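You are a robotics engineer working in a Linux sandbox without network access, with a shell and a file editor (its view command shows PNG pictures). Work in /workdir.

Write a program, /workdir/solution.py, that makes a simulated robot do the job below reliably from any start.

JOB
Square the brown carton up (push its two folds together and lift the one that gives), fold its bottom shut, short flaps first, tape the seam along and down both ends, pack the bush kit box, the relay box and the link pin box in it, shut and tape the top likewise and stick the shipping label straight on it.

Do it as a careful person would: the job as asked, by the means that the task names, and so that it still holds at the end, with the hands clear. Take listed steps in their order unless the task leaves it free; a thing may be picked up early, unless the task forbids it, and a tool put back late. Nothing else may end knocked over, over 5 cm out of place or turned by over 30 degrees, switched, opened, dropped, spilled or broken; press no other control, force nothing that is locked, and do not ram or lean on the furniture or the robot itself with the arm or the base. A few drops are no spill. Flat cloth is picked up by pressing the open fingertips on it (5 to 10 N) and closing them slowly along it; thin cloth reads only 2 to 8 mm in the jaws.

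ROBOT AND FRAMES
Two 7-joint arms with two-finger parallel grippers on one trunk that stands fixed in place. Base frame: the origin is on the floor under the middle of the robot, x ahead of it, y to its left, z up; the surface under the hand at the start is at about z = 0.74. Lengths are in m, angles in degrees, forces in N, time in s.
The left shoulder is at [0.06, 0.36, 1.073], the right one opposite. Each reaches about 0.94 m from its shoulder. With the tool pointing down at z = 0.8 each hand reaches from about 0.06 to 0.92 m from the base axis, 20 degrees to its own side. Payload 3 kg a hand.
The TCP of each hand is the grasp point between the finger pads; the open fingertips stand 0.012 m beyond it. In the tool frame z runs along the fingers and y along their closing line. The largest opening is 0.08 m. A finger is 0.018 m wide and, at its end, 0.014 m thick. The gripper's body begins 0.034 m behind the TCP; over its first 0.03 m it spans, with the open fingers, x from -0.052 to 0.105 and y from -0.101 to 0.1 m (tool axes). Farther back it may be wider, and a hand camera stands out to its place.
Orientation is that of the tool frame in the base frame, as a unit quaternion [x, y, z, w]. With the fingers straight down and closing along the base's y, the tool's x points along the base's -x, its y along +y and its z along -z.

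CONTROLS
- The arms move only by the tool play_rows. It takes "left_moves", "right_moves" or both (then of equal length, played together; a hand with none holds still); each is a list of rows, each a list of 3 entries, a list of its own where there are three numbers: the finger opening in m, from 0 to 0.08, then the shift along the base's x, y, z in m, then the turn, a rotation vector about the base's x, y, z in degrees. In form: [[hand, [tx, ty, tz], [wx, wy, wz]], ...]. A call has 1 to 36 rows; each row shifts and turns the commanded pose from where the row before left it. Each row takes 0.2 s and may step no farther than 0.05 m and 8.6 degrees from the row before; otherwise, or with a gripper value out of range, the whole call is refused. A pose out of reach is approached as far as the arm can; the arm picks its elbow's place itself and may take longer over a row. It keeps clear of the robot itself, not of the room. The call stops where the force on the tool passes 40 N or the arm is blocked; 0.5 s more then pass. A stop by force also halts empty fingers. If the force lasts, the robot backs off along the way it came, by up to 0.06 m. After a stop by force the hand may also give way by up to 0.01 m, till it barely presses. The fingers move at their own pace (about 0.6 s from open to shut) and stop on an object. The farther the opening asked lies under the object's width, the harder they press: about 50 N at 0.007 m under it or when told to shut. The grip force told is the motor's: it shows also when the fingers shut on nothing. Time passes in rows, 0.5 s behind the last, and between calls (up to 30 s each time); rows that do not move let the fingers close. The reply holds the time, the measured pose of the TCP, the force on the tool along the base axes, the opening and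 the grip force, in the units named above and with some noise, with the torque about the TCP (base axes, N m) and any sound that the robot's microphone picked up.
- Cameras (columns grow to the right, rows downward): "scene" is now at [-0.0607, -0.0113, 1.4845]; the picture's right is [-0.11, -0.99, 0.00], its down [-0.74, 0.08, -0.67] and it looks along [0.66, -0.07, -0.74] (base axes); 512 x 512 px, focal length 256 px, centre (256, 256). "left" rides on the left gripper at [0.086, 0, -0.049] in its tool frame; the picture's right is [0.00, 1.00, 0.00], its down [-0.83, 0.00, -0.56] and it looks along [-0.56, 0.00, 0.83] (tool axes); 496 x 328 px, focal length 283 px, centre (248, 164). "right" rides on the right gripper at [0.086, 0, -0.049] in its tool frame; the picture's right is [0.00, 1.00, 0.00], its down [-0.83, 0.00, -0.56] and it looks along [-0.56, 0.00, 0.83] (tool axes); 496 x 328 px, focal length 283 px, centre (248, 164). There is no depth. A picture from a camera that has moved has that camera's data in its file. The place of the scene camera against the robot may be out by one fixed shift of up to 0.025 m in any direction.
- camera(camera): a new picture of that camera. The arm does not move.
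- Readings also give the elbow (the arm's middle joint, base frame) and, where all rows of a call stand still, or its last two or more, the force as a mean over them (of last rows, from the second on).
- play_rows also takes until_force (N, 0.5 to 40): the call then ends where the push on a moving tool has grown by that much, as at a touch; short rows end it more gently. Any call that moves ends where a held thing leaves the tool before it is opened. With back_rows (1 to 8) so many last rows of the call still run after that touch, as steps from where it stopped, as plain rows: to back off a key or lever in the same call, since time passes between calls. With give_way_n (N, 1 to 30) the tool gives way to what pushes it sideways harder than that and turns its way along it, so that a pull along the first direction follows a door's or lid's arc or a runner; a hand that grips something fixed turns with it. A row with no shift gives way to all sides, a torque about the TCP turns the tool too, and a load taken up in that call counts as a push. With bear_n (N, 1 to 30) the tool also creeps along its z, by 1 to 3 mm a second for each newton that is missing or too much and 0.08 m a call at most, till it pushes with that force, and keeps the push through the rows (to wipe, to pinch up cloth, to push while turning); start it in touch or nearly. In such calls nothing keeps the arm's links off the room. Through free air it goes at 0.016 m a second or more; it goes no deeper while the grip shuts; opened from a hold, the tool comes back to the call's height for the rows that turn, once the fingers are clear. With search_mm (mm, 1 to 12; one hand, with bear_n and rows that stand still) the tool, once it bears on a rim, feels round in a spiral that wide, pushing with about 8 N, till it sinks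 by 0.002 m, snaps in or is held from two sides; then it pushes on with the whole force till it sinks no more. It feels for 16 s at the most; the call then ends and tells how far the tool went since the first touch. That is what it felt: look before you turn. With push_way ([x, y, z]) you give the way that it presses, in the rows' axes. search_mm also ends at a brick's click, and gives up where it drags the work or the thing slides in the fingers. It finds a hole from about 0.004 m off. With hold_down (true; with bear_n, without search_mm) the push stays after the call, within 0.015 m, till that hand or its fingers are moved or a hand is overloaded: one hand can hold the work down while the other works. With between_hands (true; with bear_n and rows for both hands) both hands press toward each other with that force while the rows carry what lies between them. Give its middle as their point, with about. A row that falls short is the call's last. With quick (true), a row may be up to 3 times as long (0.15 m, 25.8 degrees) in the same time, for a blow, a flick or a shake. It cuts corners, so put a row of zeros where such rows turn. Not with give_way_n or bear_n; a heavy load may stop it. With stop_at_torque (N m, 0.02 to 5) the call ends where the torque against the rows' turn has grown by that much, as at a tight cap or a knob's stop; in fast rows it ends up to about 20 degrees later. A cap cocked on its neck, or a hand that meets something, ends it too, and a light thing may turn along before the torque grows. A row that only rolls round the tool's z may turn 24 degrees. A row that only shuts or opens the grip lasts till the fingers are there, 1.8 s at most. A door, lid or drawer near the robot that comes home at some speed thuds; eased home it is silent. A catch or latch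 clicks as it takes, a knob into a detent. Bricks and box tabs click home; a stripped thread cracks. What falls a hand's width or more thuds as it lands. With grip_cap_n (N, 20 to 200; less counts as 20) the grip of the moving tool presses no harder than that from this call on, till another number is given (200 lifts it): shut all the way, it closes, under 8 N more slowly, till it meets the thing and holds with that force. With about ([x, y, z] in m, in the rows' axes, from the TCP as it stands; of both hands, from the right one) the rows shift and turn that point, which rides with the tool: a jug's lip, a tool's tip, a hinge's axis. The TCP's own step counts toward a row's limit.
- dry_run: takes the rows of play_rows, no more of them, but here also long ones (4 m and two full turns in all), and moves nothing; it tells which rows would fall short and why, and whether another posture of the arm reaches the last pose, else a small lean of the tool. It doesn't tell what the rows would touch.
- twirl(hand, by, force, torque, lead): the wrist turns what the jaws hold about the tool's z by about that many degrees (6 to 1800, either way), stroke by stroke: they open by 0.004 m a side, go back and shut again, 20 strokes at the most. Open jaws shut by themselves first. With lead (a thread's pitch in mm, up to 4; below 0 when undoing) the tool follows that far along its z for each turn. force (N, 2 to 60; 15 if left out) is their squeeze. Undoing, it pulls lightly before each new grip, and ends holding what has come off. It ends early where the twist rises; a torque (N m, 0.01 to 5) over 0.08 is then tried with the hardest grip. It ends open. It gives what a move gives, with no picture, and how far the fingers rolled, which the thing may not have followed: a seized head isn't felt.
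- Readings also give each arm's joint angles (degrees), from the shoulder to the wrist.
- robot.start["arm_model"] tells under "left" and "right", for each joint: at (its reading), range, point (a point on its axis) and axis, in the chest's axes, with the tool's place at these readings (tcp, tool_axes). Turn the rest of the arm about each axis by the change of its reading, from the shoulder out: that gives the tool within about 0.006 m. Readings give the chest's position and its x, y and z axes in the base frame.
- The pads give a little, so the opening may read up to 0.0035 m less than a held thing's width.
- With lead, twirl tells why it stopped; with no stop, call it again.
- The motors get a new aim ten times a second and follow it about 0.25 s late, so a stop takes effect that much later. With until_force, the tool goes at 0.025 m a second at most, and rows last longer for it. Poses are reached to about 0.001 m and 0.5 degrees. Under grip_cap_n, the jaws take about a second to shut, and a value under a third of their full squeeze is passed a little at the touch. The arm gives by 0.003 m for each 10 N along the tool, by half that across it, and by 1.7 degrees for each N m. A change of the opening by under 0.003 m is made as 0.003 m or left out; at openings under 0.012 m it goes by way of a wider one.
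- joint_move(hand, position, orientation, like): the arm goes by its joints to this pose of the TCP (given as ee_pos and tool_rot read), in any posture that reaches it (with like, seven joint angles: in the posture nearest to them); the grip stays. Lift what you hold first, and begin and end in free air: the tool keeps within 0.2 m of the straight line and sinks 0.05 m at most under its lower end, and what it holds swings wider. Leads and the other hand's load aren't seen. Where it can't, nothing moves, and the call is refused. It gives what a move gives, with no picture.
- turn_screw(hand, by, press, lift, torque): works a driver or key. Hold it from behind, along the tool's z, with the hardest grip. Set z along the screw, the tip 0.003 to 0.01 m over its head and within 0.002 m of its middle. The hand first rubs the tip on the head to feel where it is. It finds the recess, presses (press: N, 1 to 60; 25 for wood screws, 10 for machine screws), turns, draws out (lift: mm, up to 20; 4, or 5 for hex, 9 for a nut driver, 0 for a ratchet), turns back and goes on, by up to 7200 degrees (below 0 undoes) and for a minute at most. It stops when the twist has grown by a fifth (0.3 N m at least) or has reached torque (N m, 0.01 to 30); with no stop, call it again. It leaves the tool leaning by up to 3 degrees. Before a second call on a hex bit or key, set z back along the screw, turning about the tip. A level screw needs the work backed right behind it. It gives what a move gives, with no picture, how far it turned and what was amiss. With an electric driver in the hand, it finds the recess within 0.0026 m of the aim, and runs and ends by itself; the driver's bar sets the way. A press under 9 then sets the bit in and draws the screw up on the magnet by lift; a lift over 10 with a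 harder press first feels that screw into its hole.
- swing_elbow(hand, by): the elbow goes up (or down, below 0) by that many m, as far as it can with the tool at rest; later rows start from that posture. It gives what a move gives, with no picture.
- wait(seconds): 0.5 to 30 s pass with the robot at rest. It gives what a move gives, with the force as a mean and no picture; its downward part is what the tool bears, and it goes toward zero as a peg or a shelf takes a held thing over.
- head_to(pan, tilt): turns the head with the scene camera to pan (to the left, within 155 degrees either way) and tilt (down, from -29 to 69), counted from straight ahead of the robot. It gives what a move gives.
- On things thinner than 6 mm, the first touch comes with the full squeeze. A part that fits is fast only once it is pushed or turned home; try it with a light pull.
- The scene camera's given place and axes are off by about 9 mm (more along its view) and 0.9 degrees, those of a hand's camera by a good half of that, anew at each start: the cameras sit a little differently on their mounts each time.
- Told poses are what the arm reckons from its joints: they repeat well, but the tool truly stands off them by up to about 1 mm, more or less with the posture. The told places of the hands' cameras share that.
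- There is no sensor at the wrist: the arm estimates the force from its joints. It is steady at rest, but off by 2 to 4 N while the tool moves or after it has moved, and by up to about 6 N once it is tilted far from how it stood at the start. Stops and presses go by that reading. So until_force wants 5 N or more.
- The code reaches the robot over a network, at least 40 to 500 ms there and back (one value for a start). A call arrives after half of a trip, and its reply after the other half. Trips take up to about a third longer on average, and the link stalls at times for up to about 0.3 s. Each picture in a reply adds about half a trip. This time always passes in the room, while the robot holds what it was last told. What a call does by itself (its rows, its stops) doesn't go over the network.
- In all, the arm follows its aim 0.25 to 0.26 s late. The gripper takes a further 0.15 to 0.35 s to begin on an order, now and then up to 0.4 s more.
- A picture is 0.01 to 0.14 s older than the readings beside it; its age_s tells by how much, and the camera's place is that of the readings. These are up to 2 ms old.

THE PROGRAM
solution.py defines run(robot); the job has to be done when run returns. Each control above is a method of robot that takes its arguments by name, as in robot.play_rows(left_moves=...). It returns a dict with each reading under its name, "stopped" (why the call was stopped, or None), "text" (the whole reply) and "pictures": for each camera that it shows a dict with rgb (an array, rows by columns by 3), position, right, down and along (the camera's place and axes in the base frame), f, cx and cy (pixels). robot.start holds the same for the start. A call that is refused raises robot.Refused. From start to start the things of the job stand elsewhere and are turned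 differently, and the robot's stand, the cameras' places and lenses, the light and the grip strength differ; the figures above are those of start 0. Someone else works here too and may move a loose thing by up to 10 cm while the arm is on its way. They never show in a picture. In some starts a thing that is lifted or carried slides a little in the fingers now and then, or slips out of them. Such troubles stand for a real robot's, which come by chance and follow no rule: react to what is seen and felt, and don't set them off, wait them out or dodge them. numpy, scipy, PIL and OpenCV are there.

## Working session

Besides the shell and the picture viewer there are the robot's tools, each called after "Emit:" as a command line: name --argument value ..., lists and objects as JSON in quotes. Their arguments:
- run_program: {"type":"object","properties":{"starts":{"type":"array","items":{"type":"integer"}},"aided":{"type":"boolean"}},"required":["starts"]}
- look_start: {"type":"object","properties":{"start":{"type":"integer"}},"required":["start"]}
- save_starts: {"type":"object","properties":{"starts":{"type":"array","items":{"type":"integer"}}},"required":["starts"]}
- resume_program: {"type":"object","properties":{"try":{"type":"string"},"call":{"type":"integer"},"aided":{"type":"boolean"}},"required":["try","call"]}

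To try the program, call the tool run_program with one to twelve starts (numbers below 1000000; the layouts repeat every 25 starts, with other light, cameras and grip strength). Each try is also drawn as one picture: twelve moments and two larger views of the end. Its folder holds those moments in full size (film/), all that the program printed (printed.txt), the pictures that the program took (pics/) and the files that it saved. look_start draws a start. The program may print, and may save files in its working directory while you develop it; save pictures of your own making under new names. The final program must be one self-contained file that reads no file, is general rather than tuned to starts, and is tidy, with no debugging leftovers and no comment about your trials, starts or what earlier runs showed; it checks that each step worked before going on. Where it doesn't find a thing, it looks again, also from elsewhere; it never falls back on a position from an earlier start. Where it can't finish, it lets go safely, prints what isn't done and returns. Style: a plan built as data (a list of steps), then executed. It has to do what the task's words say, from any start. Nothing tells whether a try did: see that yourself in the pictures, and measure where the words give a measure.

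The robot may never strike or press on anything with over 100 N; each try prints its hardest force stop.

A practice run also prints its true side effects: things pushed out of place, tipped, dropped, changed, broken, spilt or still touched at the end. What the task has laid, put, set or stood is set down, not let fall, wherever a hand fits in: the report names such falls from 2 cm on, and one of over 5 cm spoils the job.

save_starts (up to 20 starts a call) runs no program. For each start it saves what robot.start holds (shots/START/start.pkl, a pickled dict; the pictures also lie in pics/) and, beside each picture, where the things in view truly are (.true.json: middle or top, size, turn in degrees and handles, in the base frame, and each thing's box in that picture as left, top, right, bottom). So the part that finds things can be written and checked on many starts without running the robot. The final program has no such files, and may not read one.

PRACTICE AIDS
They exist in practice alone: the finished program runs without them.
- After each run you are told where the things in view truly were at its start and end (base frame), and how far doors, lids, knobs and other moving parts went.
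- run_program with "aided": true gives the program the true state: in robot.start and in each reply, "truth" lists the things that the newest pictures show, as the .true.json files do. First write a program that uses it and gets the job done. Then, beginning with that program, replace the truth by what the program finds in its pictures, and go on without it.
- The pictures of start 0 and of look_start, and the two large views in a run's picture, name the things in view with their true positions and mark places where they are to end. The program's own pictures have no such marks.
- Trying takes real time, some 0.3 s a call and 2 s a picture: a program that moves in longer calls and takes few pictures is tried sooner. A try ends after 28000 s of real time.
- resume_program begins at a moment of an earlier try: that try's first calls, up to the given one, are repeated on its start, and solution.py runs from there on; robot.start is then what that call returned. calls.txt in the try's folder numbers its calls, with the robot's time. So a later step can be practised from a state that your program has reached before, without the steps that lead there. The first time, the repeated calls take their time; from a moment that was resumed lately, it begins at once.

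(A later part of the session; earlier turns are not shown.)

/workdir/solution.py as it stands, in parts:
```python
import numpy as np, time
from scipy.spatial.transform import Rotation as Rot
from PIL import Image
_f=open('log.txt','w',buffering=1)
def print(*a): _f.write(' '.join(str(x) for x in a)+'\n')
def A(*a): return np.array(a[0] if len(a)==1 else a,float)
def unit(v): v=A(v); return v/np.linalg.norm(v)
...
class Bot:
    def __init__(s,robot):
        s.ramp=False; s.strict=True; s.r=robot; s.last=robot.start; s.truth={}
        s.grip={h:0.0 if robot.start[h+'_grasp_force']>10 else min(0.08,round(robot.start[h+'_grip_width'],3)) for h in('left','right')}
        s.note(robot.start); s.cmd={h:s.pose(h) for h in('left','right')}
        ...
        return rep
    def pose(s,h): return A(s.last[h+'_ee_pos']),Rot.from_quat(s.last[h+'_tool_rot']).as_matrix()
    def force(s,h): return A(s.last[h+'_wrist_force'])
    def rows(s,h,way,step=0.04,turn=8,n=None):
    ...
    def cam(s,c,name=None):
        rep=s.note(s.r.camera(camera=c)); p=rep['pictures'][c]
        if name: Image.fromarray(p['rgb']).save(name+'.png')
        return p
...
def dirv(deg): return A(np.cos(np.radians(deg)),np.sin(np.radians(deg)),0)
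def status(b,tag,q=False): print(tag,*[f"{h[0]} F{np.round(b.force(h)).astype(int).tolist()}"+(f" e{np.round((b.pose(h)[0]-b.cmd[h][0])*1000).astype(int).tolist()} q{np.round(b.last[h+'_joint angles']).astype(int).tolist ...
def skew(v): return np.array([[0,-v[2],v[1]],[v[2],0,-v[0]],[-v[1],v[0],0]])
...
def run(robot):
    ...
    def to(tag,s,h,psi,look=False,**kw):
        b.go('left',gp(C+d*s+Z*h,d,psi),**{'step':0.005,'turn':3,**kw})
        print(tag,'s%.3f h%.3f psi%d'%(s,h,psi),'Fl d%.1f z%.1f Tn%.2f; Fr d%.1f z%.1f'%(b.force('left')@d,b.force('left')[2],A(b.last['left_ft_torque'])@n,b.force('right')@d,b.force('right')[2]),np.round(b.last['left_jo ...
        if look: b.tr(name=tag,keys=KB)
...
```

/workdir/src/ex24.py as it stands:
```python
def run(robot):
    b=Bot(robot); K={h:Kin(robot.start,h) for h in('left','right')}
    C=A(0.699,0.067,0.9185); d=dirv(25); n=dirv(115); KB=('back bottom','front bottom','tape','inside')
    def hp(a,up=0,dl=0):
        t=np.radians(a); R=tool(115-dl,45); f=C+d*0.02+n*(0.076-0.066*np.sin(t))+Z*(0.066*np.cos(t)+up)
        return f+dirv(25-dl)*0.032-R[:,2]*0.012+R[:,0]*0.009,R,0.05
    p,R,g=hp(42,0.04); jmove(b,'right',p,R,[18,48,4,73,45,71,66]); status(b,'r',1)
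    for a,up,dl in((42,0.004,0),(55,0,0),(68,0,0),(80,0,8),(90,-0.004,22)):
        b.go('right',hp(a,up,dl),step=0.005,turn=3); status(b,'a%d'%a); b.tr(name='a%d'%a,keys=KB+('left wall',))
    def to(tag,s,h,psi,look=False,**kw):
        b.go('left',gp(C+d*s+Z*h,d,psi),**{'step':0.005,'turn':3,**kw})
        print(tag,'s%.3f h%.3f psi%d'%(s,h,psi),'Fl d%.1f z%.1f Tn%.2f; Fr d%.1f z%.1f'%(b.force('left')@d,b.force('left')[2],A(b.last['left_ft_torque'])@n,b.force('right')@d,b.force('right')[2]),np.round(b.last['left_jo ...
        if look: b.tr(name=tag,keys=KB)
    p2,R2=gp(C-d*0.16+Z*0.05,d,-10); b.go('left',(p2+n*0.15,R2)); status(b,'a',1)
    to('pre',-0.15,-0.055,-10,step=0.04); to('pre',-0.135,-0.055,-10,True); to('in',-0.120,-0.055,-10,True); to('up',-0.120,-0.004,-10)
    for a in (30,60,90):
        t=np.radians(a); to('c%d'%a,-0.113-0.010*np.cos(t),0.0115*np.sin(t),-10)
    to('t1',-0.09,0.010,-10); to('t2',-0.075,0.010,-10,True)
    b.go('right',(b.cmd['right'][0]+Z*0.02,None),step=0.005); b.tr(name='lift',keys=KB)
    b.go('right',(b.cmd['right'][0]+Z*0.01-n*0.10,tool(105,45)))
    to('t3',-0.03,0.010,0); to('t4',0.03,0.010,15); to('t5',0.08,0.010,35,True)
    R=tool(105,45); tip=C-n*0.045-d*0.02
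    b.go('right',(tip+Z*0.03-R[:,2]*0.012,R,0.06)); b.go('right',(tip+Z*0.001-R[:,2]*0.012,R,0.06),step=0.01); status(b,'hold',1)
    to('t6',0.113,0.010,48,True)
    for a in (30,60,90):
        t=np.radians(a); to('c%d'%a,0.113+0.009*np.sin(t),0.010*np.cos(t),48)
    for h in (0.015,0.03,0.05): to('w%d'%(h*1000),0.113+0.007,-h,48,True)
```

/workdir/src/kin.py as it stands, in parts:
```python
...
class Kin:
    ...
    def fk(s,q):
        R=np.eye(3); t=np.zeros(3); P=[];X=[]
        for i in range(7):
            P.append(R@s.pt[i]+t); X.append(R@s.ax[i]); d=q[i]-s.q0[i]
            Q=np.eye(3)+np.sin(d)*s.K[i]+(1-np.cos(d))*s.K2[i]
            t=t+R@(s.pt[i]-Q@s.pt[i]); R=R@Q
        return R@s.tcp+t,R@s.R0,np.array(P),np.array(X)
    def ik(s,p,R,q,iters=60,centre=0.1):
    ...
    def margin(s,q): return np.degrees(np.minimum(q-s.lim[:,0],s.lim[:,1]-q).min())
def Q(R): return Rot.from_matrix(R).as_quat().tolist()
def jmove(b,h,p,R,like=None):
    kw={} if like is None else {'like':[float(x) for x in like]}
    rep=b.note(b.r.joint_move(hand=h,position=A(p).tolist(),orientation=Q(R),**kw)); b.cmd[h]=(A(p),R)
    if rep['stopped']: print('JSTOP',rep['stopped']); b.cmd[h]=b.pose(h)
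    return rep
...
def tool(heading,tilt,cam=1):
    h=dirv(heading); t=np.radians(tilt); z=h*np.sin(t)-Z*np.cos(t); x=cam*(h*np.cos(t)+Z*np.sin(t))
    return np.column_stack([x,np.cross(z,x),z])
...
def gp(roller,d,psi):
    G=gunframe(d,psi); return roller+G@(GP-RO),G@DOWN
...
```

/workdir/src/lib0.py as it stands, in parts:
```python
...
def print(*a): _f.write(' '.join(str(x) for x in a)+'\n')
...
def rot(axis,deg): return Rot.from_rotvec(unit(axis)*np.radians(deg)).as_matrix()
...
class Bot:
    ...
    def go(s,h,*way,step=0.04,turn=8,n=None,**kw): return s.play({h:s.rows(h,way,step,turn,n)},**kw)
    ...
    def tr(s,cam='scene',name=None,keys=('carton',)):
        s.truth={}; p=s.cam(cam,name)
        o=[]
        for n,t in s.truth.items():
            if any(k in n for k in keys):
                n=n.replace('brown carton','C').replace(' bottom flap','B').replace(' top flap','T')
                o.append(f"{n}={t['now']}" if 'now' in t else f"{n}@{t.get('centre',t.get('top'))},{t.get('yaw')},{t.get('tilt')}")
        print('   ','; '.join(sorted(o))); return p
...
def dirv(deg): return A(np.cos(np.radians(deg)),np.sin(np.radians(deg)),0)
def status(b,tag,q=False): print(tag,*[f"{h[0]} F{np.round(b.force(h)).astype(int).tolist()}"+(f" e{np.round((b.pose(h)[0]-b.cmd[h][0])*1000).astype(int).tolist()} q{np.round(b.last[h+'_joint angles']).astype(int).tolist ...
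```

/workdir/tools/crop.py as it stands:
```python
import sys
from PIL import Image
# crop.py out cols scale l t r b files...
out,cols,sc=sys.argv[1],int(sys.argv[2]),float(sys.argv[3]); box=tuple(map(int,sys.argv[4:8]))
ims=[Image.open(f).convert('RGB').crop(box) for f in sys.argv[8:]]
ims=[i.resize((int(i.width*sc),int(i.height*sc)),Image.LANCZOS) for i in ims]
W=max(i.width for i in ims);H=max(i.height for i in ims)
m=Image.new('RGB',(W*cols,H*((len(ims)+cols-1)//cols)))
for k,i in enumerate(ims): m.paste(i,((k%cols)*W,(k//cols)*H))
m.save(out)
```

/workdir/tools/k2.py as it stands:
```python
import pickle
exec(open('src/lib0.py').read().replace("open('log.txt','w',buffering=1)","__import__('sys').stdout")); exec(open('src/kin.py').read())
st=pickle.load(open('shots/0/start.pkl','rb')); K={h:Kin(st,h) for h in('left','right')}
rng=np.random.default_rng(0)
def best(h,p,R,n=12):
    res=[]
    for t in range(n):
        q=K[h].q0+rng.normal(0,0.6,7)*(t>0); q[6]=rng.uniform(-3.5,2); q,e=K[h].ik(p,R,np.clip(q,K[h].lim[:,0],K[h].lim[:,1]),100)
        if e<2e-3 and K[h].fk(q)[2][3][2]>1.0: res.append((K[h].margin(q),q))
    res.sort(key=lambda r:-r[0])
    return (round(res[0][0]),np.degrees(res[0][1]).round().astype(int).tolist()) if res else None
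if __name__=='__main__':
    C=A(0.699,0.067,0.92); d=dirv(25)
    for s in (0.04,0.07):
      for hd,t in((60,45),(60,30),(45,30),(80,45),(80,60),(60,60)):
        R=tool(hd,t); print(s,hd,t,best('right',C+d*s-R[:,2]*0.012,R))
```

```bash
cd /workdir; python3 - <<'EOF'
import pickle,numpy as np
st=pickle.load(open('shots/0/start.pkl','rb'))
m=st['arm_model']['left']; print(m)
for i in range(25):
    st=pickle.load(open(f'shots/{i}/start.pkl','rb')); import json
    T={t['name']:t for t in json.load(open(f'shots/{i}/pics/000_scene.true.json'))['things']}
    f=lambda n:'(%.2f,%5.2f,%4d)'%(*T[n]['centre'][:2],T[n]['yaw']) if n in T else '(      ?       )'
    c=T.get('brown carton inside'); u=np.array([np.cos(np.radians(c['yaw'])),np.sin(np.radians(c['yaw']))])
    fb=[t for n,t in T.items() if 'left wall' in n][0]; mid=np.array(fb['centre'][:2])+u*0.11
    print(i,'flat(%.2f,%5.2f,%4d)'%(*mid,c['yaw']),'B',f('bush kit box'),'R',f('relay box'),'L',f('link pin box'),'G',f('red tape gun'),'F',f('label feeder'),round(st['chest position'][2],3))
EOF
```

```text
{'at': [10.91, -4.33, 4.49, 124.24, 0.39, 60.04, 15.22], 'range': [[-164.0, 164.0], [-99.0, 99.0], [-164.0, 164.0], [6.0, 174.0], [-164.0, 164.0], [-33.0, 179.0], [-209.0, 119.0]], 'point': [[0.06, 0.36, 0.0], [0.06, 0.36, 0.0], [0.0366, 0.3645, 0.3151], [0.1159, 0.3426, 0.3213], [0.4766, 0.2441, 0.2013], [0.4766, 0.2441, 0.2013], [0.5616, 0.221, 0.0943]], 'axis': [[0.0, 0.0, -1.0], [0.1892, 0.9819, 0.0], [0.0741, -0.0143, -0.9971], [0.2653, 0.9641, 0.0059], [-0.8364, 0.2271, 0.4988], [0.2621, 0.965, 0.0001], [-0.0006, 0.0001, 1.0]], 'slides': [False, False, False, False, False, False, False], 'tcp': [0.5617, 0.221, -0.0057], 'tool_axes': [[-1.0, -0.0004, -0.0006], [-0.0004, 1.0, -0.0001], [0.0006, -0.0001, -1.0]]}
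0 flat(0.71,-0.01, -97) B (0.81,-0.33,   5) R (0.65, 0.24,-128) L (0.82, 0.27, -10) G (0.82, 0.40,  -4) F (0.96,-0.27, -71) 1.073
1 flat(0.70, 0.03, -92) B (0.68,-0.26,-146) R (0.68, 0.29, -75) L (0.92, 0.28,   4) G (      ?       ) F (0.83,-0.25, -80) 1.073
2 flat(0.68,-0.08,-110) B (0.64,-0.34,  31) R (0.59, 0.19,-116) L (0.70, 0.19,-161) G (      ?       ) F (0.85,-0.32,-117) 1.073
3 flat(0.76,-0.09, -93) B (0.62,-0.41,-141) R (0.59, 0.15,-124) L (0.80, 0.14,  -1) G (0.78, 0.30,  13) F (0.79,-0.37,-107) 1.073
4 flat(0.74, 0.05, -90) B (0.67,-0.24,-120) R (0.57, 0.24,  89) L (0.90, 0.13,  98) G (      ?       ) F (0.82,-0.28, -70) 1.073
5 flat(0.71,-0.07,-104) B (0.72,-0.38, -42) R (0.68, 0.20,  94) L (0.77, 0.19,  25) G (0.76, 0.34,  11) F (0.88,-0.30,-112) 1.073
6 flat(0.68,-0.09,-108) B (0.62,-0.33,  90) R (0.76, 0.19,  26) L (0.89, 0.07, -82) G (0.80, 0.34,  -4) F (      ?       ) 1.073
7 flat(0.72,-0.07, -88) B (0.74,-0.32, 164) R (0.66, 0.20,  73) L (0.78, 0.20,  21) G (0.84, 0.36, -10) F (0.91,-0.32,-120) 1.073
8 flat(0.71,-0.12, -91) B (0.67,-0.48,  71) R (0.59, 0.12, -84) L (0.78, 0.16,  -8) G (0.71, 0.28,  10) F (0.83,-0.41,-112) 1.073
9 flat(0.71,-0.19, -94) B (0.68,-0.53,  90) R (0.59, 0.05,  12) L (0.70, 0.07, -28) G (      ?       ) F (0.85,-0.48, -90) 1.073
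10 flat(0.70, 0.06,-101) B (0.65,-0.24,-101) R (0.55, 0.26, -89) L (0.85, 0.27,  -7) G (0.72, 0.44,   4) F (0.91,-0.18, -68) 1.073
11 flat(0.72,-0.07,-102) B (0.70,-0.33, -84) R (0.58, 0.20, 148) L (0.75, 0.21, -11) G (0.74, 0.35,  -4) F (      ?       ) 1.073
12 flat(0.71,-0.03, -72) B (0.58,-0.31, -69) R (0.83, 0.23, -79) L (0.65, 0.23, 150) G (0.81, 0.37,  -1) F (0.73,-0.30, -77) 1.073
13 flat(0.70, 0.01,-106) B (0.72,-0.30, 111) R (0.82, 0.28, 160) L (0.70, 0.28,  19) G (      ?       ) F (0.87,-0.26,-106) 1.073
14 flat(0.70, 0.02, -94) B (0.63,-0.22,   0) R (0.64, 0.27, -93) L (0.84, 0.29,-177) G (0.80, 0.46,  -8) F (0.77,-0.27, -71) 1.073
15 flat(0.67, 0.04, -95) B (0.63,-0.26,  77) R (0.59, 0.30, -57) L (0.75, 0.31, 160) G (0.83, 0.43,   4) F (      ?       ) 1.073
16 flat(0.71,-0.04, -96) B (0.73,-0.39, -83) R (0.58, 0.17, 173) L (0.81, 0.23, -13) G (      ?       ) F (0.86,-0.28,-110) 1.073
17 flat(0.72,-0.02, -90) B (0.61,-0.27,-138) R (0.61, 0.21, -13) L (0.73, 0.24,   6) G (0.73, 0.37,  -3) F (0.87,-0.31,-104) 1.073
18 flat(0.72, 0.02, -98) B (0.62,-0.25, -70) R (0.59, 0.28,-153) L (0.80, 0.28,  -6) G (0.77, 0.46,  -5) F (0.74,-0.25, -92) 1.073
19 flat(0.69,-0.01, -79) B (0.62,-0.31,-106) R (0.72, 0.25,-166) L (0.55, 0.26, -90) G (      ?       ) F (0.78,-0.29,-106) 1.073
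20 flat(0.71, 0.00, -94) B (0.70,-0.30,-158) R (0.92, 0.15, -22) L (0.62, 0.32,-124) G (      ?       ) F (0.90,-0.16,-121) 1.073
21 flat(0.72,-0.10, -90) B (0.66,-0.36,  92) R (0.64, 0.15, -98) L (0.78, 0.12,-167) G (0.74, 0.27,  10) F (0.82,-0.39, -90) 1.073
22 flat(0.69,-0.11, -81) B (0.72,-0.43, -54) R (0.60, 0.19, -74) L (0.82, 0.22, 179) G (0.73, 0.36,  13) F (      ?       ) 1.073
23 flat(0.70, 0.03,-111) B (0.70,-0.28, 156) R (0.56, 0.20, 109) L (0.65, 0.28,   1) G (      ?       ) F (0.85,-0.22,-113) 1.073
24 flat(0.72, 0.05, -86) B (0.62,-0.25,  80) R (0.61, 0.34, -81) L (0.82, 0.31, 155) G (0.74, 0.46,   2) F (0.89,-0.18,-117) 1.073
```

```bash
cd /workdir; cat > tools/mockbot.py <<'EOF'
"""Kinematic stand-in for the robot: follows rows with its own IK and reports reach, joint margins and arm distance."""
import numpy as np, pickle
from scipy.spatial.transform import Rotation as Rot
ns={}; exec("import numpy as np\nfrom scipy.spatial.transform import Rotation as Rot\ndef A(*a): return np.array(a[0] if len(a)==1 else a,float)\ndef unit(v): v=A(v); return v/np.linalg.norm(v)\n"+open('/workdir/src/kin.py').read().split('def Q(R)')[0],ns)
Kin=ns['Kin']; H=('left','right')
def segd(a,b,c,d):
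    t=np.linspace(0,1,9)[:,None]; P=a+(b-a)*t; v=d-c; u=np.clip((P-c)@v/max(v@v,1e-9),0,1)[:,None]
    return np.linalg.norm(P-c-u*v,axis=1).min()
class Refused(Exception): pass
class Mock:
    Refused=Refused
    def __init__(s,start=0,q=None,verbose=True,gain=0.02):
        s.st=pickle.load(open(f'/workdir/shots/{start}/start.pkl','rb')); s.K={h:Kin(s.st,h) for h in H}
        s.q={h:np.radians(q[h]) if q and h in q else s.K[h].q0.copy() for h in H}; s.g={h:0.08 for h in H}
        s.cmd={h:s.K[h].fk(s.q[h])[:2] for h in H}; s.t=0; s.n=0; s.verbose=verbose; s.gain=gain; s.log=[]
        s.start={**s.st,**s.reply()}
    def caps(s,h):
        p,R,P,X=s.K[h].fk(s.q[h]); z=R[:,2]; f=P[6]
        return [(P[1],P[3],.065,'upper'),(P[3],P[4],.06,'fore'),(P[4],f-z*0.107,.055,'wrist'),(f-z*0.107,f,.048,'flange'),(p-z*0.07-R[:,1]*0.075,p-z*0.07+R[:,1]*0.075,.035,'hand'),(p-z*0.07,p-z*0.07+R[:,0]*0.09,.02,'cam'),(p,p-z*0.04,.015,'finger')]
    def gap(s): return min((segd(a[0],a[1],b[0],b[1])-a[2]-b[2],a[3]+'/'+b[3]) for a in s.caps('left') for b in s.caps('right'))
    def low(s,h): return min((min(a[0][2],a[1][2])-a[2],a[3]) for a in s.caps(h)[:4])
    def reply(s):
        o={'clock':s.t,'stopped':None,'text':'','pictures':{}}
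        for h in H:
            p,R,P,X=s.K[h].fk(s.q[h])
            o.update({h+'_ee_pos':p.tolist(),h+'_tool_rot':Rot.from_matrix(R).as_quat().tolist(),h+'_wrist_force':[0,0,0],h+'_ft_torque':[0,0,0],h+'_grip_width':s.g[h],h+'_grasp_force':0,h+'_joint angles':np.degrees(s.q[h]).round(1).tolist(),h+'_elbow':P[3].tolist()})
        return o
    def note(s,hs,m,e,gap,low):
        s.n+=1; bad=max(e.values())>3e-3 or gap[0]<0.03 or min(m.values())<6
        s.log.append((dict(m),dict(e),gap,bad))
        if s.verbose or bad and s.verbose is not None: print('%3d'%s.n,*['%s m%2d e%d z%.2f %s'%(h[0],m[h],e[h]*1000,low[h],str(np.degrees(s.q[h]).round().astype(int).tolist()).replace(' ','')) for h in hs],'gap %.3f %s'%gap if gap[0]<0.1 else '','<<<' if bad else '')
    def play_rows(s,left_moves=None,right_moves=None,**kw):
        rows={h:r for h,r in zip(H,(left_moves,right_moves)) if r}; m={h:99 for h in rows}; e={h:0 for h in rows}; gap=(9,''); low={h:9 for h in rows}
        for i in range(len(next(iter(rows.values())))):
            for h,r in rows.items():
                g,t,w=r[i]; assert np.linalg.norm(t)<=0.0501 and np.linalg.norm(w)<=24 and 0<=g<=0.08,r[i]
                p,R=s.cmd[h]; s.cmd[h]=(p+t,Rot.from_rotvec(w,degrees=True).as_matrix()@R); s.g[h]=g
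                s.q[h],er=s.K[h].ik(*s.cmd[h],s.q[h],iters=10,centre=s.gain); m[h]=min(m[h],s.K[h].margin(s.q[h])); e[h]=max(e[h],er); low[h]=min(low[h],s.low(h)[0])
            gap=min(gap,s.gap()); s.t+=0.2
        s.t+=0.6; s.note(rows,m,e,gap,low); return s.reply()
    def joint_move(s,hand,position,orientation,like=None):
        K=s.K[hand]; s.cmd[hand]=(np.array(position),Rot.from_quat(orientation).as_matrix())
        s.q[hand],e=K.ik(*s.cmd[hand],np.radians(like) if like is not None else s.q[hand],iters=100,centre=0.0); s.t+=4
        s.note([hand],{hand:K.margin(s.q[hand])},{hand:e},s.gap(),{hand:s.low(hand)[0]}); return s.reply()
    def camera(s,camera): return {**s.reply(),'pictures':{camera:{'rgb':np.zeros((8,8,3),np.uint8)}}}
    def wait(s,seconds): return s.reply()
    def head_to(s,pan,tilt): return s.reply()
EOF
cat > tools/mock.py <<'EOF'
import sys,os; sys.path.insert(0,'/workdir/tools'); from mockbot import *
os.makedirs('/tmp/mock',exist_ok=True); src=open('/workdir/solution.py').read(); os.chdir('/tmp/mock'); g={}; exec(src,g)
q=eval(sys.argv[1]) if len(sys.argv)>1 else None
g['run'](Mock(q=q and dict(zip(H,q))))
EOF
python3 - <<'EOF'
import sys; sys.path.insert(0,'/workdir/tools'); from mockbot import *
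m=Mock(q={'left':[12,-15,17,151,134,59,23],'right':[12,52,32,71,-35,50,-155]}); print(m.gap())
m=Mock(q={'left':[4,2,10,131,106,72,33],'right':[43,52,-22,72,75,50,85]}); print(m.gap())
EOF
python3 tools/mock.py "[[1,27,-4,80,2,73,-7],[-146,-64,133,55,90,104,-118]]"
```

```text
(np.float64(0.06343346281422911), 'finger/fore')
(np.float64(0.04596243867164802), 'finger/fore')
  1 r m24 e11 z1.01 [9,68,47,39,2,77,94]  <<<
  2 r m24 e10 z1.01 [11,72,46,35,1,77,93]  <<<
  3 r m25 e6 z0.99 [11,74,46,33,1,78,92]  <<<
  4 r m24 e5 z0.98 [11,75,46,32,1,78,90]  <<<
  5 r m23 e0 z0.97 [5,68,44,51,5,63,93]  
  6 r m20 e0 z0.95 [1,60,40,70,13,43,99]  
  7 l m12 e0 z1.01 [10,-37,10,162,122,59,38]  
  8 l m15 e0 z1.00 [12,0,20,142,141,59,13] gap 0.071 finger/fore 
  9 l m23 e0 z1.00 [11,1,20,140,139,59,13] gap 0.067 finger/fore 
 10 l m25 e0 z1.00 [11,3,19,139,137,59,14] gap 0.064 finger/fore 
 11 l m26 e0 z1.01 [11,-4,19,138,136,55,21] gap 0.060 finger/fore 
 12 l m28 e0 z1.01 [11,-5,19,138,135,54,22] gap 0.062 finger/fore 
 13 l m28 e0 z1.01 [11,-5,19,137,135,54,23] gap 0.064 finger/fore 
 14 l m29 e0 z1.01 [11,-5,19,137,134,54,23] gap 0.063 finger/fore 
 15 l m30 e0 z1.01 [10,-2,17,134,131,55,24] gap 0.061 finger/fore 
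 16 l m33 e0 z1.01 [9,-1,17,133,130,55,25] gap 0.059 finger/fore 
 17 r m20 e0 z0.96 [3,57,37,70,17,45,98] gap 0.052 finger/fore 
 18 r m25 e0 z0.98 [1,65,35,48,14,70,87] gap 0.087 finger/fore 
 19 l m34 e0 z1.01 [6,7,14,123,121,56,40]  
 20 l m43 e0 z1.01 [0,21,13,105,110,58,63] gap 0.075 finger/cam 
 21 l m27 e0 z1.01 [-4,40,14,79,99,58,92] gap 0.074 finger/cam 
 22 r m33 e0 z0.98 [-7,47,39,84,22,53,83]  
 23 r m36 e0 z0.95 [-6,49,38,84,22,51,81]  
 24 l m 4 e0 z1.01 [-4,57,14,55,91,59,114]  <<<
 25 l m 3 e0 z1.01 [-4,58,13,52,90,60,115]  <<<
 26 l m 3 e0 z1.01 [-4,60,13,51,90,60,116]  <<<
 27 l m 3 e0 z1.01 [-4,60,13,50,89,60,116]  <<<
 28 l m 3 e0 z1.01 [-4,61,14,51,90,60,114]  <<<
 29 l m 5 e0 z0.99 [-4,62,15,51,90,60,113]  <<<
 30 l m 6 e0 z0.97 [-4,64,15,50,89,60,112]  
```

```bash
cd /workdir; python3 - <<'EOF'
import sys; sys.path.insert(0,'/workdir/tools'); from mockbot import *
for q in ({'left':[12,-15,17,151,134,59,23],'right':[12,52,32,71,-35,50,-155]},{'left':[4,2,10,131,106,72,33],'right':[43,52,-22,72,75,50,85]}):
    s=Mock(q=q); print([(round(float(g),3),n) for g,n in sorted((segd(a[0],a[1],b[0],b[1])-a[2]-b[2],a[3]+'/'+b[3]) for a in s.caps('left') for b in s.caps('right'))[:7]])
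    print([np.round(x,3).tolist() for x in (s.caps('left')[-1][0],*s.caps('right')[1][:2])])
EOF
cat > tools/k3.py <<'EOF'
exec(open('tools/k2.py').read().split("if __name__")[0])
d=dirv(25); n=dirv(115)
for C in (A(0.699,0.067,0.92),A(0.70,0.0,0.92)):
 for s in (0.05,0.02):
  for hd,t in ((115,45),(115,60),(100,45),(85,45)):
    R=tool(hd,t); print(C[1],s,hd,t,best('right',C+d*s+n*0.032+Z*0.07-R[:,2]*0.012,R,6))
EOF
python3 tools/k3.py
```

```text
[(0.063, 'finger/fore'), (0.084, 'hand/fore'), (0.088, 'hand/wrist'), (0.095, 'finger/wrist'), (0.105, 'hand/flange'), (0.122, 'cam/fore'), (0.123, 'flange/fore')]
[[0.468, 0.028, 1.101], [0.337, -0.256, 1.212], [0.628, -0.012, 1.113]]
[(0.046, 'finger/fore'), (0.055, 'finger/wrist'), (0.091, 'hand/fore'), (0.096, 'hand/wrist'), (0.101, 'hand/cam'), (0.109, 'cam/fore'), (0.11, 'flange/fore')]
[[0.574, 0.064, 1.119], [0.298, -0.181, 1.207], [0.64, -0.035, 1.08]]
0.067 0.05 115 45 None
0.067 0.05 115 60 None
0.067 0.05 100 45 (36, [40, 53, -24, 58, 67, 71, 83])
0.067 0.05 85 45 (32, [53, 50, -38, 72, 80, 61, 87])
0.067 0.02 115 45 (44, [34, 54, -16, 54, 59, 82, 75])
0.067 0.02 115 60 (43, [23, 56, 0, 54, 61, 82, 71])
0.067 0.02 100 45 (41, [45, 46, -27, 71, 70, 69, 78])
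0.067 0.02 85 45 (35, [52, 41, -30, 82, 74, 55, 84])
0.0 0.05 115 45 (43, [27, 56, -13, 50, 56, 85, 74])
0.0 0.05 115 60 (40, [19, 59, -2, 49, 61, 88, 71])
0.0 0.05 100 45 (44, [43, 49, -34, 69, 73, 76, 75])
0.0 0.05 85 45 (37, [40, 39, -21, 82, 68, 55, 82])
0.0 0.02 115 45 (51, [31, 47, -17, 66, 58, 82, 68])
0.0 0.02 115 60 (49, [20, 50, -4, 65, 63, 85, 65])
0.0 0.02 100 45 (48, [48, 44, -37, 80, 74, 75, 71])
0.0 0.02 85 45 (42, [54, 38, -37, 90, 78, 60, 77])
```

```bash
cd /workdir; python3 - <<'EOF'
s=open('src/ex24.py').read()
s=s.replace("R=tool(115-dl,45); f=C+d*0.02+","R=tool(115-dl,45); f=C+d*(0.012+0.016*(a-42)/48)+").replace("dirv(25-dl)*0.032","dirv(25-dl)*0.027").replace("R,0.05\n","R,0.04\n")
s=s.replace("hp(42,0.04); jmove(b,'right',p,R,[18,48,4,73,45,71,66])","hp(42,0.03,10); jmove(b,'right',p,R,[40,50,-24,62,67,71,80])")
s=s.replace("((42,0.004,0),(55,0,0),(68,0,0),(80,0,8),(90,-0.004,22))","((42,0.004,10),(55,0,10),(68,0,10),(80,0,14),(90,-0.004,24))").replace("'t2',-0.075","'t2',-0.08")
open('src/ex24.py','w').write(s)
s=open('tools/mockbot.py').read().replace("gain=0.02","gain=0.005").replace("bad=max(e.values())>3e-3 or gap[0]<0.03","bad=max(e.values())>3e-3 or gap[0]<0.0").replace("return min((segd(a[0],a[1],b[0],b[1])-a[2]-b[2],","return min((segd(a[0],a[1],b[0],b[1])-a[2]-b[2]-(0.087 if 'fore' in(a[3],b[3]) and not {'finger','cam'}&{a[3],b[3]} else 0.02),").replace("if gap[0]<0.1 else","if gap[0]<0.03 else")
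open('tools/mockbot.py','w').write(s)
EOF
cat src/lib0.py src/kin.py src/ex24.py > solution.py;python3 tools/mock.py "[[1,27,-4,80,2,73,-7],[-146,-64,133,55,90,104,-118]]" | awk 'NR<=6 || /<<</ || NR==16 || NR==23'
```

```text
  1 r m38 e0 z1.01 [39,53,-23,57,66,76,81]  
  2 r m38 e0 z1.01 [39,54,-23,58,67,74,79]  
  3 r m40 e0 z0.99 [38,57,-23,56,67,75,78]  
  4 r m40 e0 z0.98 [36,59,-22,54,67,75,78]  
  5 r m40 e0 z0.97 [37,58,-22,57,69,71,78]  
  6 r m38 e0 z0.95 [40,55,-23,66,72,60,80]  
  8 l m15 e0 z1.00 [12,0,21,142,141,59,13] gap -0.018 hand/fore <<<
  9 l m23 e0 z1.00 [11,1,20,140,139,59,13] gap -0.018 hand/fore <<<
 10 l m25 e0 z1.00 [10,3,20,139,137,59,14] gap -0.017 hand/fore <<<
 11 l m26 e0 z1.01 [10,-4,20,138,136,55,21] gap -0.024 hand/fore <<<
 12 l m28 e0 z1.01 [10,-5,20,138,135,54,22] gap -0.026 hand/fore <<<
 13 l m28 e0 z1.01 [10,-5,20,137,135,54,23] gap -0.026 hand/fore <<<
 14 l m29 e0 z1.01 [10,-5,20,137,134,54,23] gap -0.026 hand/fore <<<
 15 l m30 e0 z1.01 [9,-2,18,134,131,55,24] gap -0.026 hand/fore <<<
 16 l m33 e0 z1.01 [8,-1,18,133,130,55,25] gap -0.025 hand/fore <<<
 17 r m37 e0 z0.96 [41,53,-23,66,72,61,81] gap -0.025 hand/fore <<<
 23 r m53 e0 z0.95 [38,46,-24,81,68,71,63]  
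 24 l m 4 e0 z1.01 [-1,56,8,55,95,61,114]  <<<
 25 l m 3 e0 z1.01 [-1,58,8,52,94,61,115]  <<<
 26 l m 3 e0 z1.01 [-1,59,8,51,94,62,116]  <<<
 27 l m 3 e0 z1.01 [-1,60,8,50,94,62,116]  <<<
 28 l m 3 e0 z1.01 [-1,60,8,51,94,62,114]  <<<
 29 l m 5 e0 z0.99 [-1,62,9,51,94,62,113]  <<<
```

```bash
cd /workdir; cat > tools/k3.py <<'EOF'
exec(open('tools/k2.py').read().split("if __name__")[0])
import sys; sys.path.insert(0,'/workdir/tools'); from mockbot import Mock
C=A(0.699,0.067,0.92); d=dirv(25); n=dirv(115); m=Mock(q={'left':[9,-2,18,134,131,55,24]})
for hd,t in ((91,45),(91,55),(100,55)):
  for like in ([40,55,-23,66,72,60,80],[20,55,5,66,50,55,80],[5,58,30,66,25,50,90],[-10,65,55,66,-10,50,100],[-20,80,80,66,-50,55,110]):
    R=tool(hd,t); q,e=K['right'].ik(C+d*0.055-R[:,2]*0.012,R,np.radians(like),60,0); m.q['right']=q
    print(hd,t,round(e,3),np.degrees(q).round(),m.gap(),m.low('right'))
EOF
python3 tools/k3.py
```

```text
91 45 0.0 [ 40.  55. -23.  66.  72.  60.  80.] (np.float64(-0.022767628060566397), 'hand/fore') (np.float64(0.9511747396897292), 'flange')
91 45 0.0 [24. 52.  5. 68. 50. 50. 85.] (np.float64(-0.00478125756415565), 'hand/fore') (np.float64(0.9511747356972213), 'flange')
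91 45 0.0 [ 8. 56. 30. 70. 26. 43. 94.] (np.float64(0.010703618943678966), 'hand/fore') (np.float64(0.9511747356888586), 'flange')
91 45 0.0 [ -6.  67.  54.  71.  -8.  41. 110.] (np.float64(0.03297817576553408), 'hand/fore') (np.float64(0.9511747355575626), 'flange')
91 45 0.0 [-11.  76.  67.  70. -27.  44. 119.] (np.float64(0.04634324090841632), 'hand/fore') (np.float64(0.9511746682525227), 'flange')
91 55 0.0 [ 36.  54. -17.  69.  81.  61.  71.] (np.float64(-0.00594183357821132), 'hand/fore') (np.float64(0.9362159663195382), 'flange')
91 55 0.0 [18. 53. 11. 70. 59. 50. 75.] (np.float64(0.013712103848645185), 'hand/fore') (np.float64(0.9362159661474294), 'flange')
91 55 0.0 [ 2. 58. 37. 72. 33. 41. 84.] (np.float64(0.029350292323391508), 'hand/fore') (np.float64(0.9362159657027163), 'flange')
91 55 0.0 [-11.  72.  61.  74.  -3.  37. 102.] (np.float64(0.05161567291797159), 'hand/fore') (np.float64(0.936215966741593), 'flange')
91 55 0.0 [-17.  89.  80.  72. -40.  43. 119.] (np.float64(0.07557692975152874), 'hand/fore') (np.float64(0.9362159357364347), 'flange')
100 55 0.0 [ 33.  59. -17.  59.  76.  71.  71.] (np.float64(0.010757433451329373), 'hand/fore') (np.float64(0.9362159689970205), 'flange')
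100 55 0.0 [18. 58. 10. 60. 53. 61. 75.] (np.float64(0.0305677221469271), 'hand/fore') (np.float64(0.9362159666849046), 'flange')
100 55 0.0 [ 4. 63. 36. 62. 29. 53. 83.] (np.float64(0.048254052927365926), 'hand/fore') (np.float64(0.9362159666260241), 'flange')
100 55 0.0 [-8. 75. 61. 63. -4. 50. 96.] (np.float64(0.06632179890711795), 'hand/fore') (np.float64(0.9362159673678752), 'flange')
100 55 0.0 [-13.  92.  85.  61. -39.  56. 110.] (np.float64(0.0847814362653932), 'hand/fore') (np.float64(0.936215968612208), 'flange')
```

```bash
cd /workdir; python3 - <<'EOF'
s=open('src/ex24.py').read()
s=s.replace("R=tool(115-dl,45)","R=tool(115-dl,50)").replace("[40,50,-24,62,67,71,80]","[0,62,42,62,20,55,90]")
open('src/ex24.py','w').write(s)
EOF
cat src/lib0.py src/kin.py src/ex24.py > solution.py;python3 tools/mock.py "[[1,27,-4,80,2,73,-7],[-146,-64,133,55,90,104,-118]]" | awk 'NR<=6 || /<<</ || NR==16 || NR==23'
```

```text
  1 r m26 e0 z1.01 [3,57,42,62,17,59,93]  
  2 r m26 e0 z1.00 [3,59,41,63,18,58,91]  
  3 r m28 e0 z0.99 [4,61,40,61,18,58,90]  
  4 r m29 e0 z0.97 [4,62,39,58,18,59,89]  
  5 r m29 e0 z0.96 [4,62,38,62,20,54,89]  
  6 r m27 e0 z0.95 [2,58,38,72,24,40,92]  
 16 l m33 e0 z1.01 [8,-1,18,133,130,55,25] gap 0.018 hand/fore 
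 23 r m37 e0 z0.95 [-6,49,37,84,23,51,80]  
 24 l m 4 e0 z1.01 [-1,56,8,55,95,61,114]  <<<
 25 l m 3 e0 z1.01 [-1,58,8,52,94,61,115]  <<<
 26 l m 3 e0 z1.01 [-1,59,8,51,94,62,116]  <<<
 27 l m 3 e0 z1.01 [-1,60,8,50,94,62,116]  <<<
 28 l m 3 e0 z1.01 [-1,60,8,51,94,62,114]  <<<
 29 l m 5 e0 z0.99 [-1,62,9,51,94,62,113]  <<<
```

Emit:
resume_program --try "032_start0" --call 85 --aided true

```text
start 0: the program ran to its end; ended at 180 s after 44 calls; force stops 0; side effects: parcel back bottom is still touched; parcel front bottom is still touched; parcel gun is still touched; picture: runs/036_start0/film.png
truly, at the start (base frame, m): bush kit box middle [0.807, -0.333, 0.758], turned 5.0 degrees; brown carton inside top [0.671, 0.071, 0.818], turned -97.0 degrees; relay box middle [0.65, 0.245, 0.758], turned -128.0 degrees; link pin box middle [0.824, 0.265, 0.755], turned -10.0 degrees; shipping label middle [0.933, -0.275, 0.815], turned -71.0 degrees; brown carton back bottom flap middle [0.609, -0.072, 0.751], turned to 0.0 degrees (shut 90.0, open 0.0); brown carton back wall middle [0.697, -0.083, 0.751], turned to 178.0 degrees (shut 90.0, open 0.0); brown carton left bottom flap middle [0.635, 0.111, 0.748], turned to 0.0 degrees (shut 90.0, open 0.0); brown carton back top flap middle [0.785, -0.094, 0.751], turned to 0.0 degrees (shut 90.0, open 0.0); brown carton front bottom flap middle [0.627, 0.076, 0.742], turned to 0.0 degrees (shut 90.0, open 0.0); brown carton left wall middle [0.719, 0.101, 0.748], turned to 2.0 degrees (shut 90.0, open 0.0); brown carton left top flap middle [0.804, 0.09, 0.748], turned to 0.0 degrees (shut 90.0, open 0.0); brown carton front top flap middle [0.803, 0.055, 0.742], turned to 0.0 degrees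 (shut 90.0, open 0.0); label feeder middle [0.958, -0.266, 0.777], turned -71.0 degrees; red tape gun middle [0.818, 0.395, 0.769], turned -4.0 degrees
truly, at the end (base frame, m): brown carton middle [0.744, 0.069, 0.866], turned -166.0 degrees; bush kit box middle [0.807, -0.333, 0.758], turned 5.0 degrees; brown carton inside top [0.762, -0.006, 0.911], turned -166.0 degrees; relay box middle [0.65, 0.245, 0.758], turned -128.0 degrees; link pin box middle [0.824, 0.265, 0.755], turned -10.0 degrees; shipping label middle [0.933, -0.275, 0.815], turned -71.0 degrees; brown carton right bottom flap middle [0.69, -0.025, 0.913], turned to 89.7 degrees (shut 90.0, open 0.0); brown carton front bottom flap middle [0.753, 0.032, 0.917], turned to 90.0 degrees (shut 90.0, open 0.0); red tape gun middle [0.874, 0.152, 0.998], turned -158.0 degrees; brown carton right wall middle [0.653, -0.034, 0.866], turned to 88.8 degrees (shut 90.0, open 0.0); brown carton right top flap middle [0.653, -0.033, 0.782], turned to 0.0 degrees (shut 90.0, open 0.0); brown carton front top flap middle [0.744, 0.069, 0.778], turned to -0.7 degrees (shut 90.0, open 0.0); carton leaflet middle [1.053, 0.04, 0.873], turned -87.0 degrees; label feeder middle [0.958, -0.266, 0.777], turned -71.0 degrees
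truly, parts that move: brown carton back bottom flap turns from 90 (shut) to 0 (open) degrees: 0 at the start, 0 to 80.6 on the way, 74.9 at the end; brown carton back wall turns from 90 (shut) to 0 (open) degrees: 178 at the start, 90.1 to 178 on the way, 90.2 at the end; brown carton left bottom flap turns from 90 (shut) to 0 (open) degrees: 0 at the start, 0 to 89.7 on the way, 89.7 at the end; brown carton back top flap turns from 90 (shut) to 0 (open) degrees: 0 at the start, 0 to 0 on the way, 0 at the end; brown carton front bottom flap turns from 90 (shut) to 0 (open) degrees: 0 at the start, 0 to 90 on the way, 90 at the end; brown carton left wall turns from 90 (shut) to 0 (open) degrees: 2 at the start, 2 to 89.9 on the way, 88.8 at the end; brown carton left top flap turns from 90 (shut) to 0 (open) degrees: 0 at the start, 0 to 0 on the way, 0 at the end; brown carton front top flap turns from 90 (shut) to 0 (open) degrees: 0 at the start, -0.7 to 2.6 on the way, -0.7 at the end
```

```bash
cd /workdir; tools/M; d=$(ls -d runs/*/ | tail -1); python3 tools/crop.py view/a.png 3 2.2 170 110 360 330 $d/t2.png $d/t6.png $d/w50.png
```

```text
/workdir/runs/036_start0/
r l F[-1, 0, -5] e[0, 0, 0] q[1, 27, -4, 80, 2, 73, -7]; r F[-2, 0, 0] e[0, 0, -1] q[3, 57, 42, 62, 17, 60, 93];
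a42 l F[-1, 0, -5] r F[-4, -1, 0]
    C backB=41.7; C frontB=42.9; C left wall=89.9
a55 l F[-1, 0, -5] r F[-3, 1, 0]
    C backB=41.7; C frontB=58.7; C left wall=89.9
a68 l F[-1, 0, -6] r F[-5, 1, 4]
    C backB=45.8; C frontB=66.0; C left wall=89.8
a80 l F[-1, 0, -6] r F[-3, 2, 9]
    C backB=57.6; C frontB=73.6; C inside@[0.714, 0.055, 0.911],-156.0,None
a90 l F[-1, 0, -5] r F[0, 3, 9]
    C backB=79.8; C frontB=88.2
a l F[0, 2, -7] e[0, 1, 0] q[10, -37, 10, 161, 121, 58, 38]; r F[-1, 2, 8] e[0, -1, 5] q[1, 58, 39, 72, 22, 40, 93];
pre s-0.150 h-0.055 psi-10 Fl d0.0 z-6.8 Tn0.09; Fr d-0.2 z7.5 [13, 0, 20, 141, 140, 58, 14]
pre s-0.135 h-0.055 psi-10 Fl d-0.4 z-6.9 Tn0.09; Fr d0.1 z7.3 [12, 1, 19, 140, 138, 58, 14]
    C backB=80.6; C frontB=88.8
in s-0.120 h-0.055 psi-10 Fl d-0.4 z-7.2 Tn0.04; Fr d-0.4 z7.8 [12, 3, 18, 139, 137, 58, 15]
    C backB=80.6; C frontB=88.8
up s-0.120 h-0.004 psi-10 Fl d-0.3 z-7.1 Tn0.01; Fr d0.1 z7.3 [12, -4, 18, 138, 135, 54, 22]
c30 s-0.122 h0.006 psi-10 Fl d-0.2 z-7.1 Tn-0.03; Fr d0.1 z7.3 [12, -5, 18, 138, 134, 53, 23]
c60 s-0.118 h0.010 psi-10 Fl d-1.3 z-6.8 Tn-0.01; Fr d-0.2 z7.5 [12, -5, 18, 137, 134, 53, 24]
c90 s-0.113 h0.011 psi-10 Fl d-1.5 z-6.5 Tn-0.01; Fr d-0.3 z7.8 [12, -4, 18, 136, 133, 53, 24]
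t1 s-0.090 h0.010 psi-10 Fl d-12.0 z2.7 Tn1.55; Fr d1.9 z7.3 [11, -2, 17, 134, 130, 54, 28]
t2 s-0.080 h0.010 psi-10 Fl d-12.6 z5.6 Tn1.62; Fr d1.2 z7.5 [10, -2, 16, 133, 129, 54, 29]
    C backB=79.9; C frontB=88.2
    C backB=60.8; C frontB=73.9
t3 s-0.030 h0.010 psi0 Fl d-2.0 z-4.4 Tn0.00; Fr d-0.4 z-1.0 [6, 7, 13, 122, 120, 56, 41]
t4 s0.030 h0.010 psi15 Fl d-0.6 z-6.6 Tn-0.14; Fr d0.1 z-1.6 [3, 21, 10, 104, 110, 58, 64]
t5 s0.080 h0.010 psi35 Fl d-0.1 z-6.5 Tn-0.32; Fr d0.4 z-1.3 [0, 40, 7, 78, 101, 61, 94]
    C backB=43.3; C frontB=67.0
hold l F[-1, 3, -7] e[3, 1, 1] q[0, 40, 7, 78, 101, 61, 94]; r F[-2, 1, 8] e[0, 1, 5] q[-8, 50, 41, 85, 19, 51, 83];
t6 s0.113 h0.010 psi48 Fl d-0.5 z-5.7 Tn-0.26; Fr d-1.5 z8.5 [0, 58, 5, 52, 95, 63, 116]
    C backB=74.9; C frontB=90.0; C inside@[0.762, -0.006, 0.911],-166.0,None
c30 s0.118 h0.009 psi48 Fl d-0.4 z-6.7 Tn-0.27; Fr d-0.9 z8.0 [0, 60, 5, 49, 95, 63, 117]
c60 s0.121 h0.005 psi48 Fl d0.2 z-5.8 Tn-0.30; Fr d-0.5 z7.6 [0, 61, 5, 47, 95, 63, 118]
c90 s0.122 h0.000 psi48 Fl d0.2 z-6.3 Tn-0.27; Fr d-1.1 z8.2 [0, 62, 5, 46, 95, 63, 118]
w15 s0.120 h-0.015 psi48 Fl d0.4 z-6.5 Tn-0.34; Fr d-1.2 z8.2 [0, 62, 6, 48, 95, 63, 116]
    C backB=74.9; C frontB=90.0; C inside@[0.762, -0.006, 0.911],-166.0,None
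w30 s0.120 h-0.030 psi48 Fl d0.3 z-5.7 Tn-0.33; Fr d-1.1 z8.1 [0, 63, 6, 48, 95, 63, 115]
    C backB=74.9; C frontB=90.0; C inside@[0.762, -0.006, 0.911],-166.0,None
w50 s0.120 h-0.050 psi48 Fl d-0.7 z-5.3 Tn-0.23; Fr d-1.2 z8.4 [0, 65, 6, 47, 95, 63, 113]
    C backB=74.9; C frontB=90.0; C inside@[0.762, -0.006, 0.911],-166.0,None
129 180.0 s camera
```

```bash
cd /workdir; python3 - <<'EOF'
s=open('tools/mockbot.py').read().replace("0.087 if 'fore' in(a[3],b[3]) and not","0.087 if not")
open('tools/mockbot.py','w').write(s)
EOF
cat > tools/k3.py <<'EOF'
exec(open('tools/k2.py').read().split("if __name__")[0])
import sys; sys.path.insert(0,'/workdir/tools'); from mockbot import Mock
m=Mock(); F=rot(Z,180)
def gp2(r,d,psi):
    p,R=gp(r,d,psi); return p,R@F
for cy in (0.03,-0.02):
 for ang in (10,18,25):
  C=A(0.70,cy,0.92); d=dirv(ang); n=dirv(ang+90); out=[]
  for psi in (-15,-30):
    q=np.radians([12,0,21,142,141,59,-167]); L=[]
    for s,h in((-0.14,-0.055),(-0.10,0.01)):
        q,e=K['left'].ik(*gp2(C+d*s+Z*h,d,psi),q,60,0.02); L.append((q,e))
    bestv=(-9,)
    for st in (0.05,0.09):
     for t in (0,10,20,30):
      for like in ([0,55,45,70,-40,55,20],[-10,70,70,70,-60,60,20],[-15,85,85,70,-80,70,20]):
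        R=tool(ang,t,-1); qr,e=K['right'].ik(C+d*st-R[:,2]*0.012,R,np.radians(like),40,0)
        q2,e2=K['right'].ik(C+d*st+Z*0.07-R[:,2]*0.012,R,qr,20,0)
        if max(e,e2)>1e-3 or min(K['right'].margin(x) for x in(qr,q2))<10 or q2[3]<0.8: continue
        m.q['right']=qr; g=[]
        for q,_ in L: m.q['left']=q; g.append(m.gap())
        bestv=max(bestv,(round(min(g)[0],3),min(g)[1],st,t,np.degrees(qr).round().astype(int).tolist()))
    print(cy,ang,psi,'Lm',round(min(K['left'].margin(q) for q,_ in L)),*bestv)
  q,e=K['left'].ik(*gp2(C+d*0.122-Z*0.05,d,48),np.radians([0,60,5,50,95,63,-65]),60,0.0); print('   far',round(e,3),np.degrees(q).round())
EOF
python3 tools/k3.py
```

```text
0.03 10 -15 Lm 31 -0.034 hand/wrist 0.09 20 [-4, 79, 78, 60, -89, 71, 47]
0.03 10 -30 Lm 24 -0.0 hand/fore 0.09 20 [-4, 79, 78, 60, -89, 71, 47]
   far 0.057 [  7.  84.   9.  16.  83.  71. -52.]
0.03 18 -15 Lm 30 -0.039 hand/wrist 0.09 20 [-4, 80, 79, 60, -88, 70, 39]
0.03 18 -30 Lm 18 -0.017 hand/wrist 0.09 30 [-4, 65, 57, 71, -77, 47, 47]
   far 0.021 [  6.  84.   3.  16.  91.  65. -52.]
0.03 25 -15 Lm 18 -0.048 hand/fore 0.09 20 [-4, 81, 80, 59, -88, 69, 31]
0.03 25 -30 Lm 11 -0.023 hand/fore 0.09 30 [-11, 80, 78, 71, -96, 58, 40]
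   far 0.0 [  3.  65.   6.  46.  97.  60. -67.]
-0.02 10 -15 Lm 36 -0.024 hand/fore 0.09 10 [-6, 79, 80, 56, -82, 80, 39]
-0.02 10 -30 Lm 22 0.001 hand/fore 0.09 20 [-14, 78, 79, 70, -89, 70, 48]
   far 0.067 [ 11.  84.   9.  16.  84.  67. -52.]
-0.02 18 -15 Lm 25 -0.038 hand/wrist 0.09 20 [-14, 79, 80, 70, -89, 69, 40]
-0.02 18 -30 Lm 16 -0.016 hand/fore 0.09 20 [-14, 79, 80, 70, -89, 69, 40]
   far 0.03 [ 10.  84.   3.  16.  92.  61. -53.]
-0.02 25 -15 Lm 13 -0.046 hand/fore 0.09 20 [-14, 80, 81, 70, -88, 68, 32]
-0.02 25 -30 Lm 7 -0.024 hand/fore 0.09 30 [-19, 79, 79, 79, -96, 57, 40]
   far 0.0 [  7.  69.   7.  40.  97.  56. -65.]
```

```bash
cd /workdir; python3 - <<'EOF'
s=open('src/ex24.py').read()
i=s.index("    def hp("); j=s.index("    def to(")
s=s[:i]+'''    def hp(yaw,t,h,g):
        R=tool(25+yaw,t,-1); return C+d*0.05+Z*h-R[:,2]*0.012-R[:,0]*0.009,R,g
    p,R,g=hp(0,20,0.075,0.08); jmove(b,'right',p,R,[0,55,48,72,-45,50,25]); status(b,'r',1); b.go('right',(None,None,0.08)); b.ramp=True
    for a in((0,20,0.03,0.08),(0,20,0.015,0.06),(0,20,0.005,0.04),(0,20,-0.002,0.025),(30,25,-0.002,0.025),(55,28,-0.002,0.04),(76,30,-0.002,0.06),(76,45,-0.003,0.06),(72,45,-0.003,0.054)):
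        b.go('right',hp(*a),step=0.005,turn=5); status(b,str(a)); b.tr(name='a%d'%a[0],keys=KB+('left wall',))
    status(b,'held',1)
'''+s[j:]
s=s.replace("tool(105,45)","tool(105,45,-1)").replace("-0.055,-10","-0.055,-15").replace("-0.004,-10","-0.004,-15").replace("np.sin(t),-10","np.sin(t),-15").replace("0.010,-10","0.010,-15").replace("'t2',-0.08","'t2',-0.085")
open('src/ex24.py','w').write(s)
EOF
cat src/lib0.py src/kin.py src/ex24.py > solution.py;python3 tools/mock.py "[[1,27,-4,80,2,73,-7],[-146,-64,133,55,90,104,-118]]" | awk 'NR<=1 || NR==6 || NR==11|| /<<</ || NR==21 || NR==28'
```

```text
  1 r m44 e0 z1.01 [7,54,46,64,-46,57,28]  
  6 r m40 e0 z0.98 [7,59,42,67,-49,50,30]  
 11 r m18 e0 z0.95 [-11,81,73,65,-34,52,-64]  
 21 l m30 e0 z1.01 [9,-3,20,136,133,55,18]  
 28 r m22 e0 z0.95 [-27,77,74,84,-31,54,-71]  
 29 l m 4 e0 z1.01 [-1,56,9,55,94,61,114]  <<<
 30 l m 3 e0 z1.01 [-1,58,8,52,94,61,115]  <<<
 31 l m 3 e0 z1.01 [-1,59,8,51,94,61,116]  <<<
 32 l m 3 e0 z1.01 [-1,60,8,50,93,61,116]  <<<
 33 l m 3 e0 z1.01 [-2,60,9,51,94,61,114]  <<<
 34 l m 5 e0 z0.99 [-2,62,9,51,94,61,113]  <<<
```

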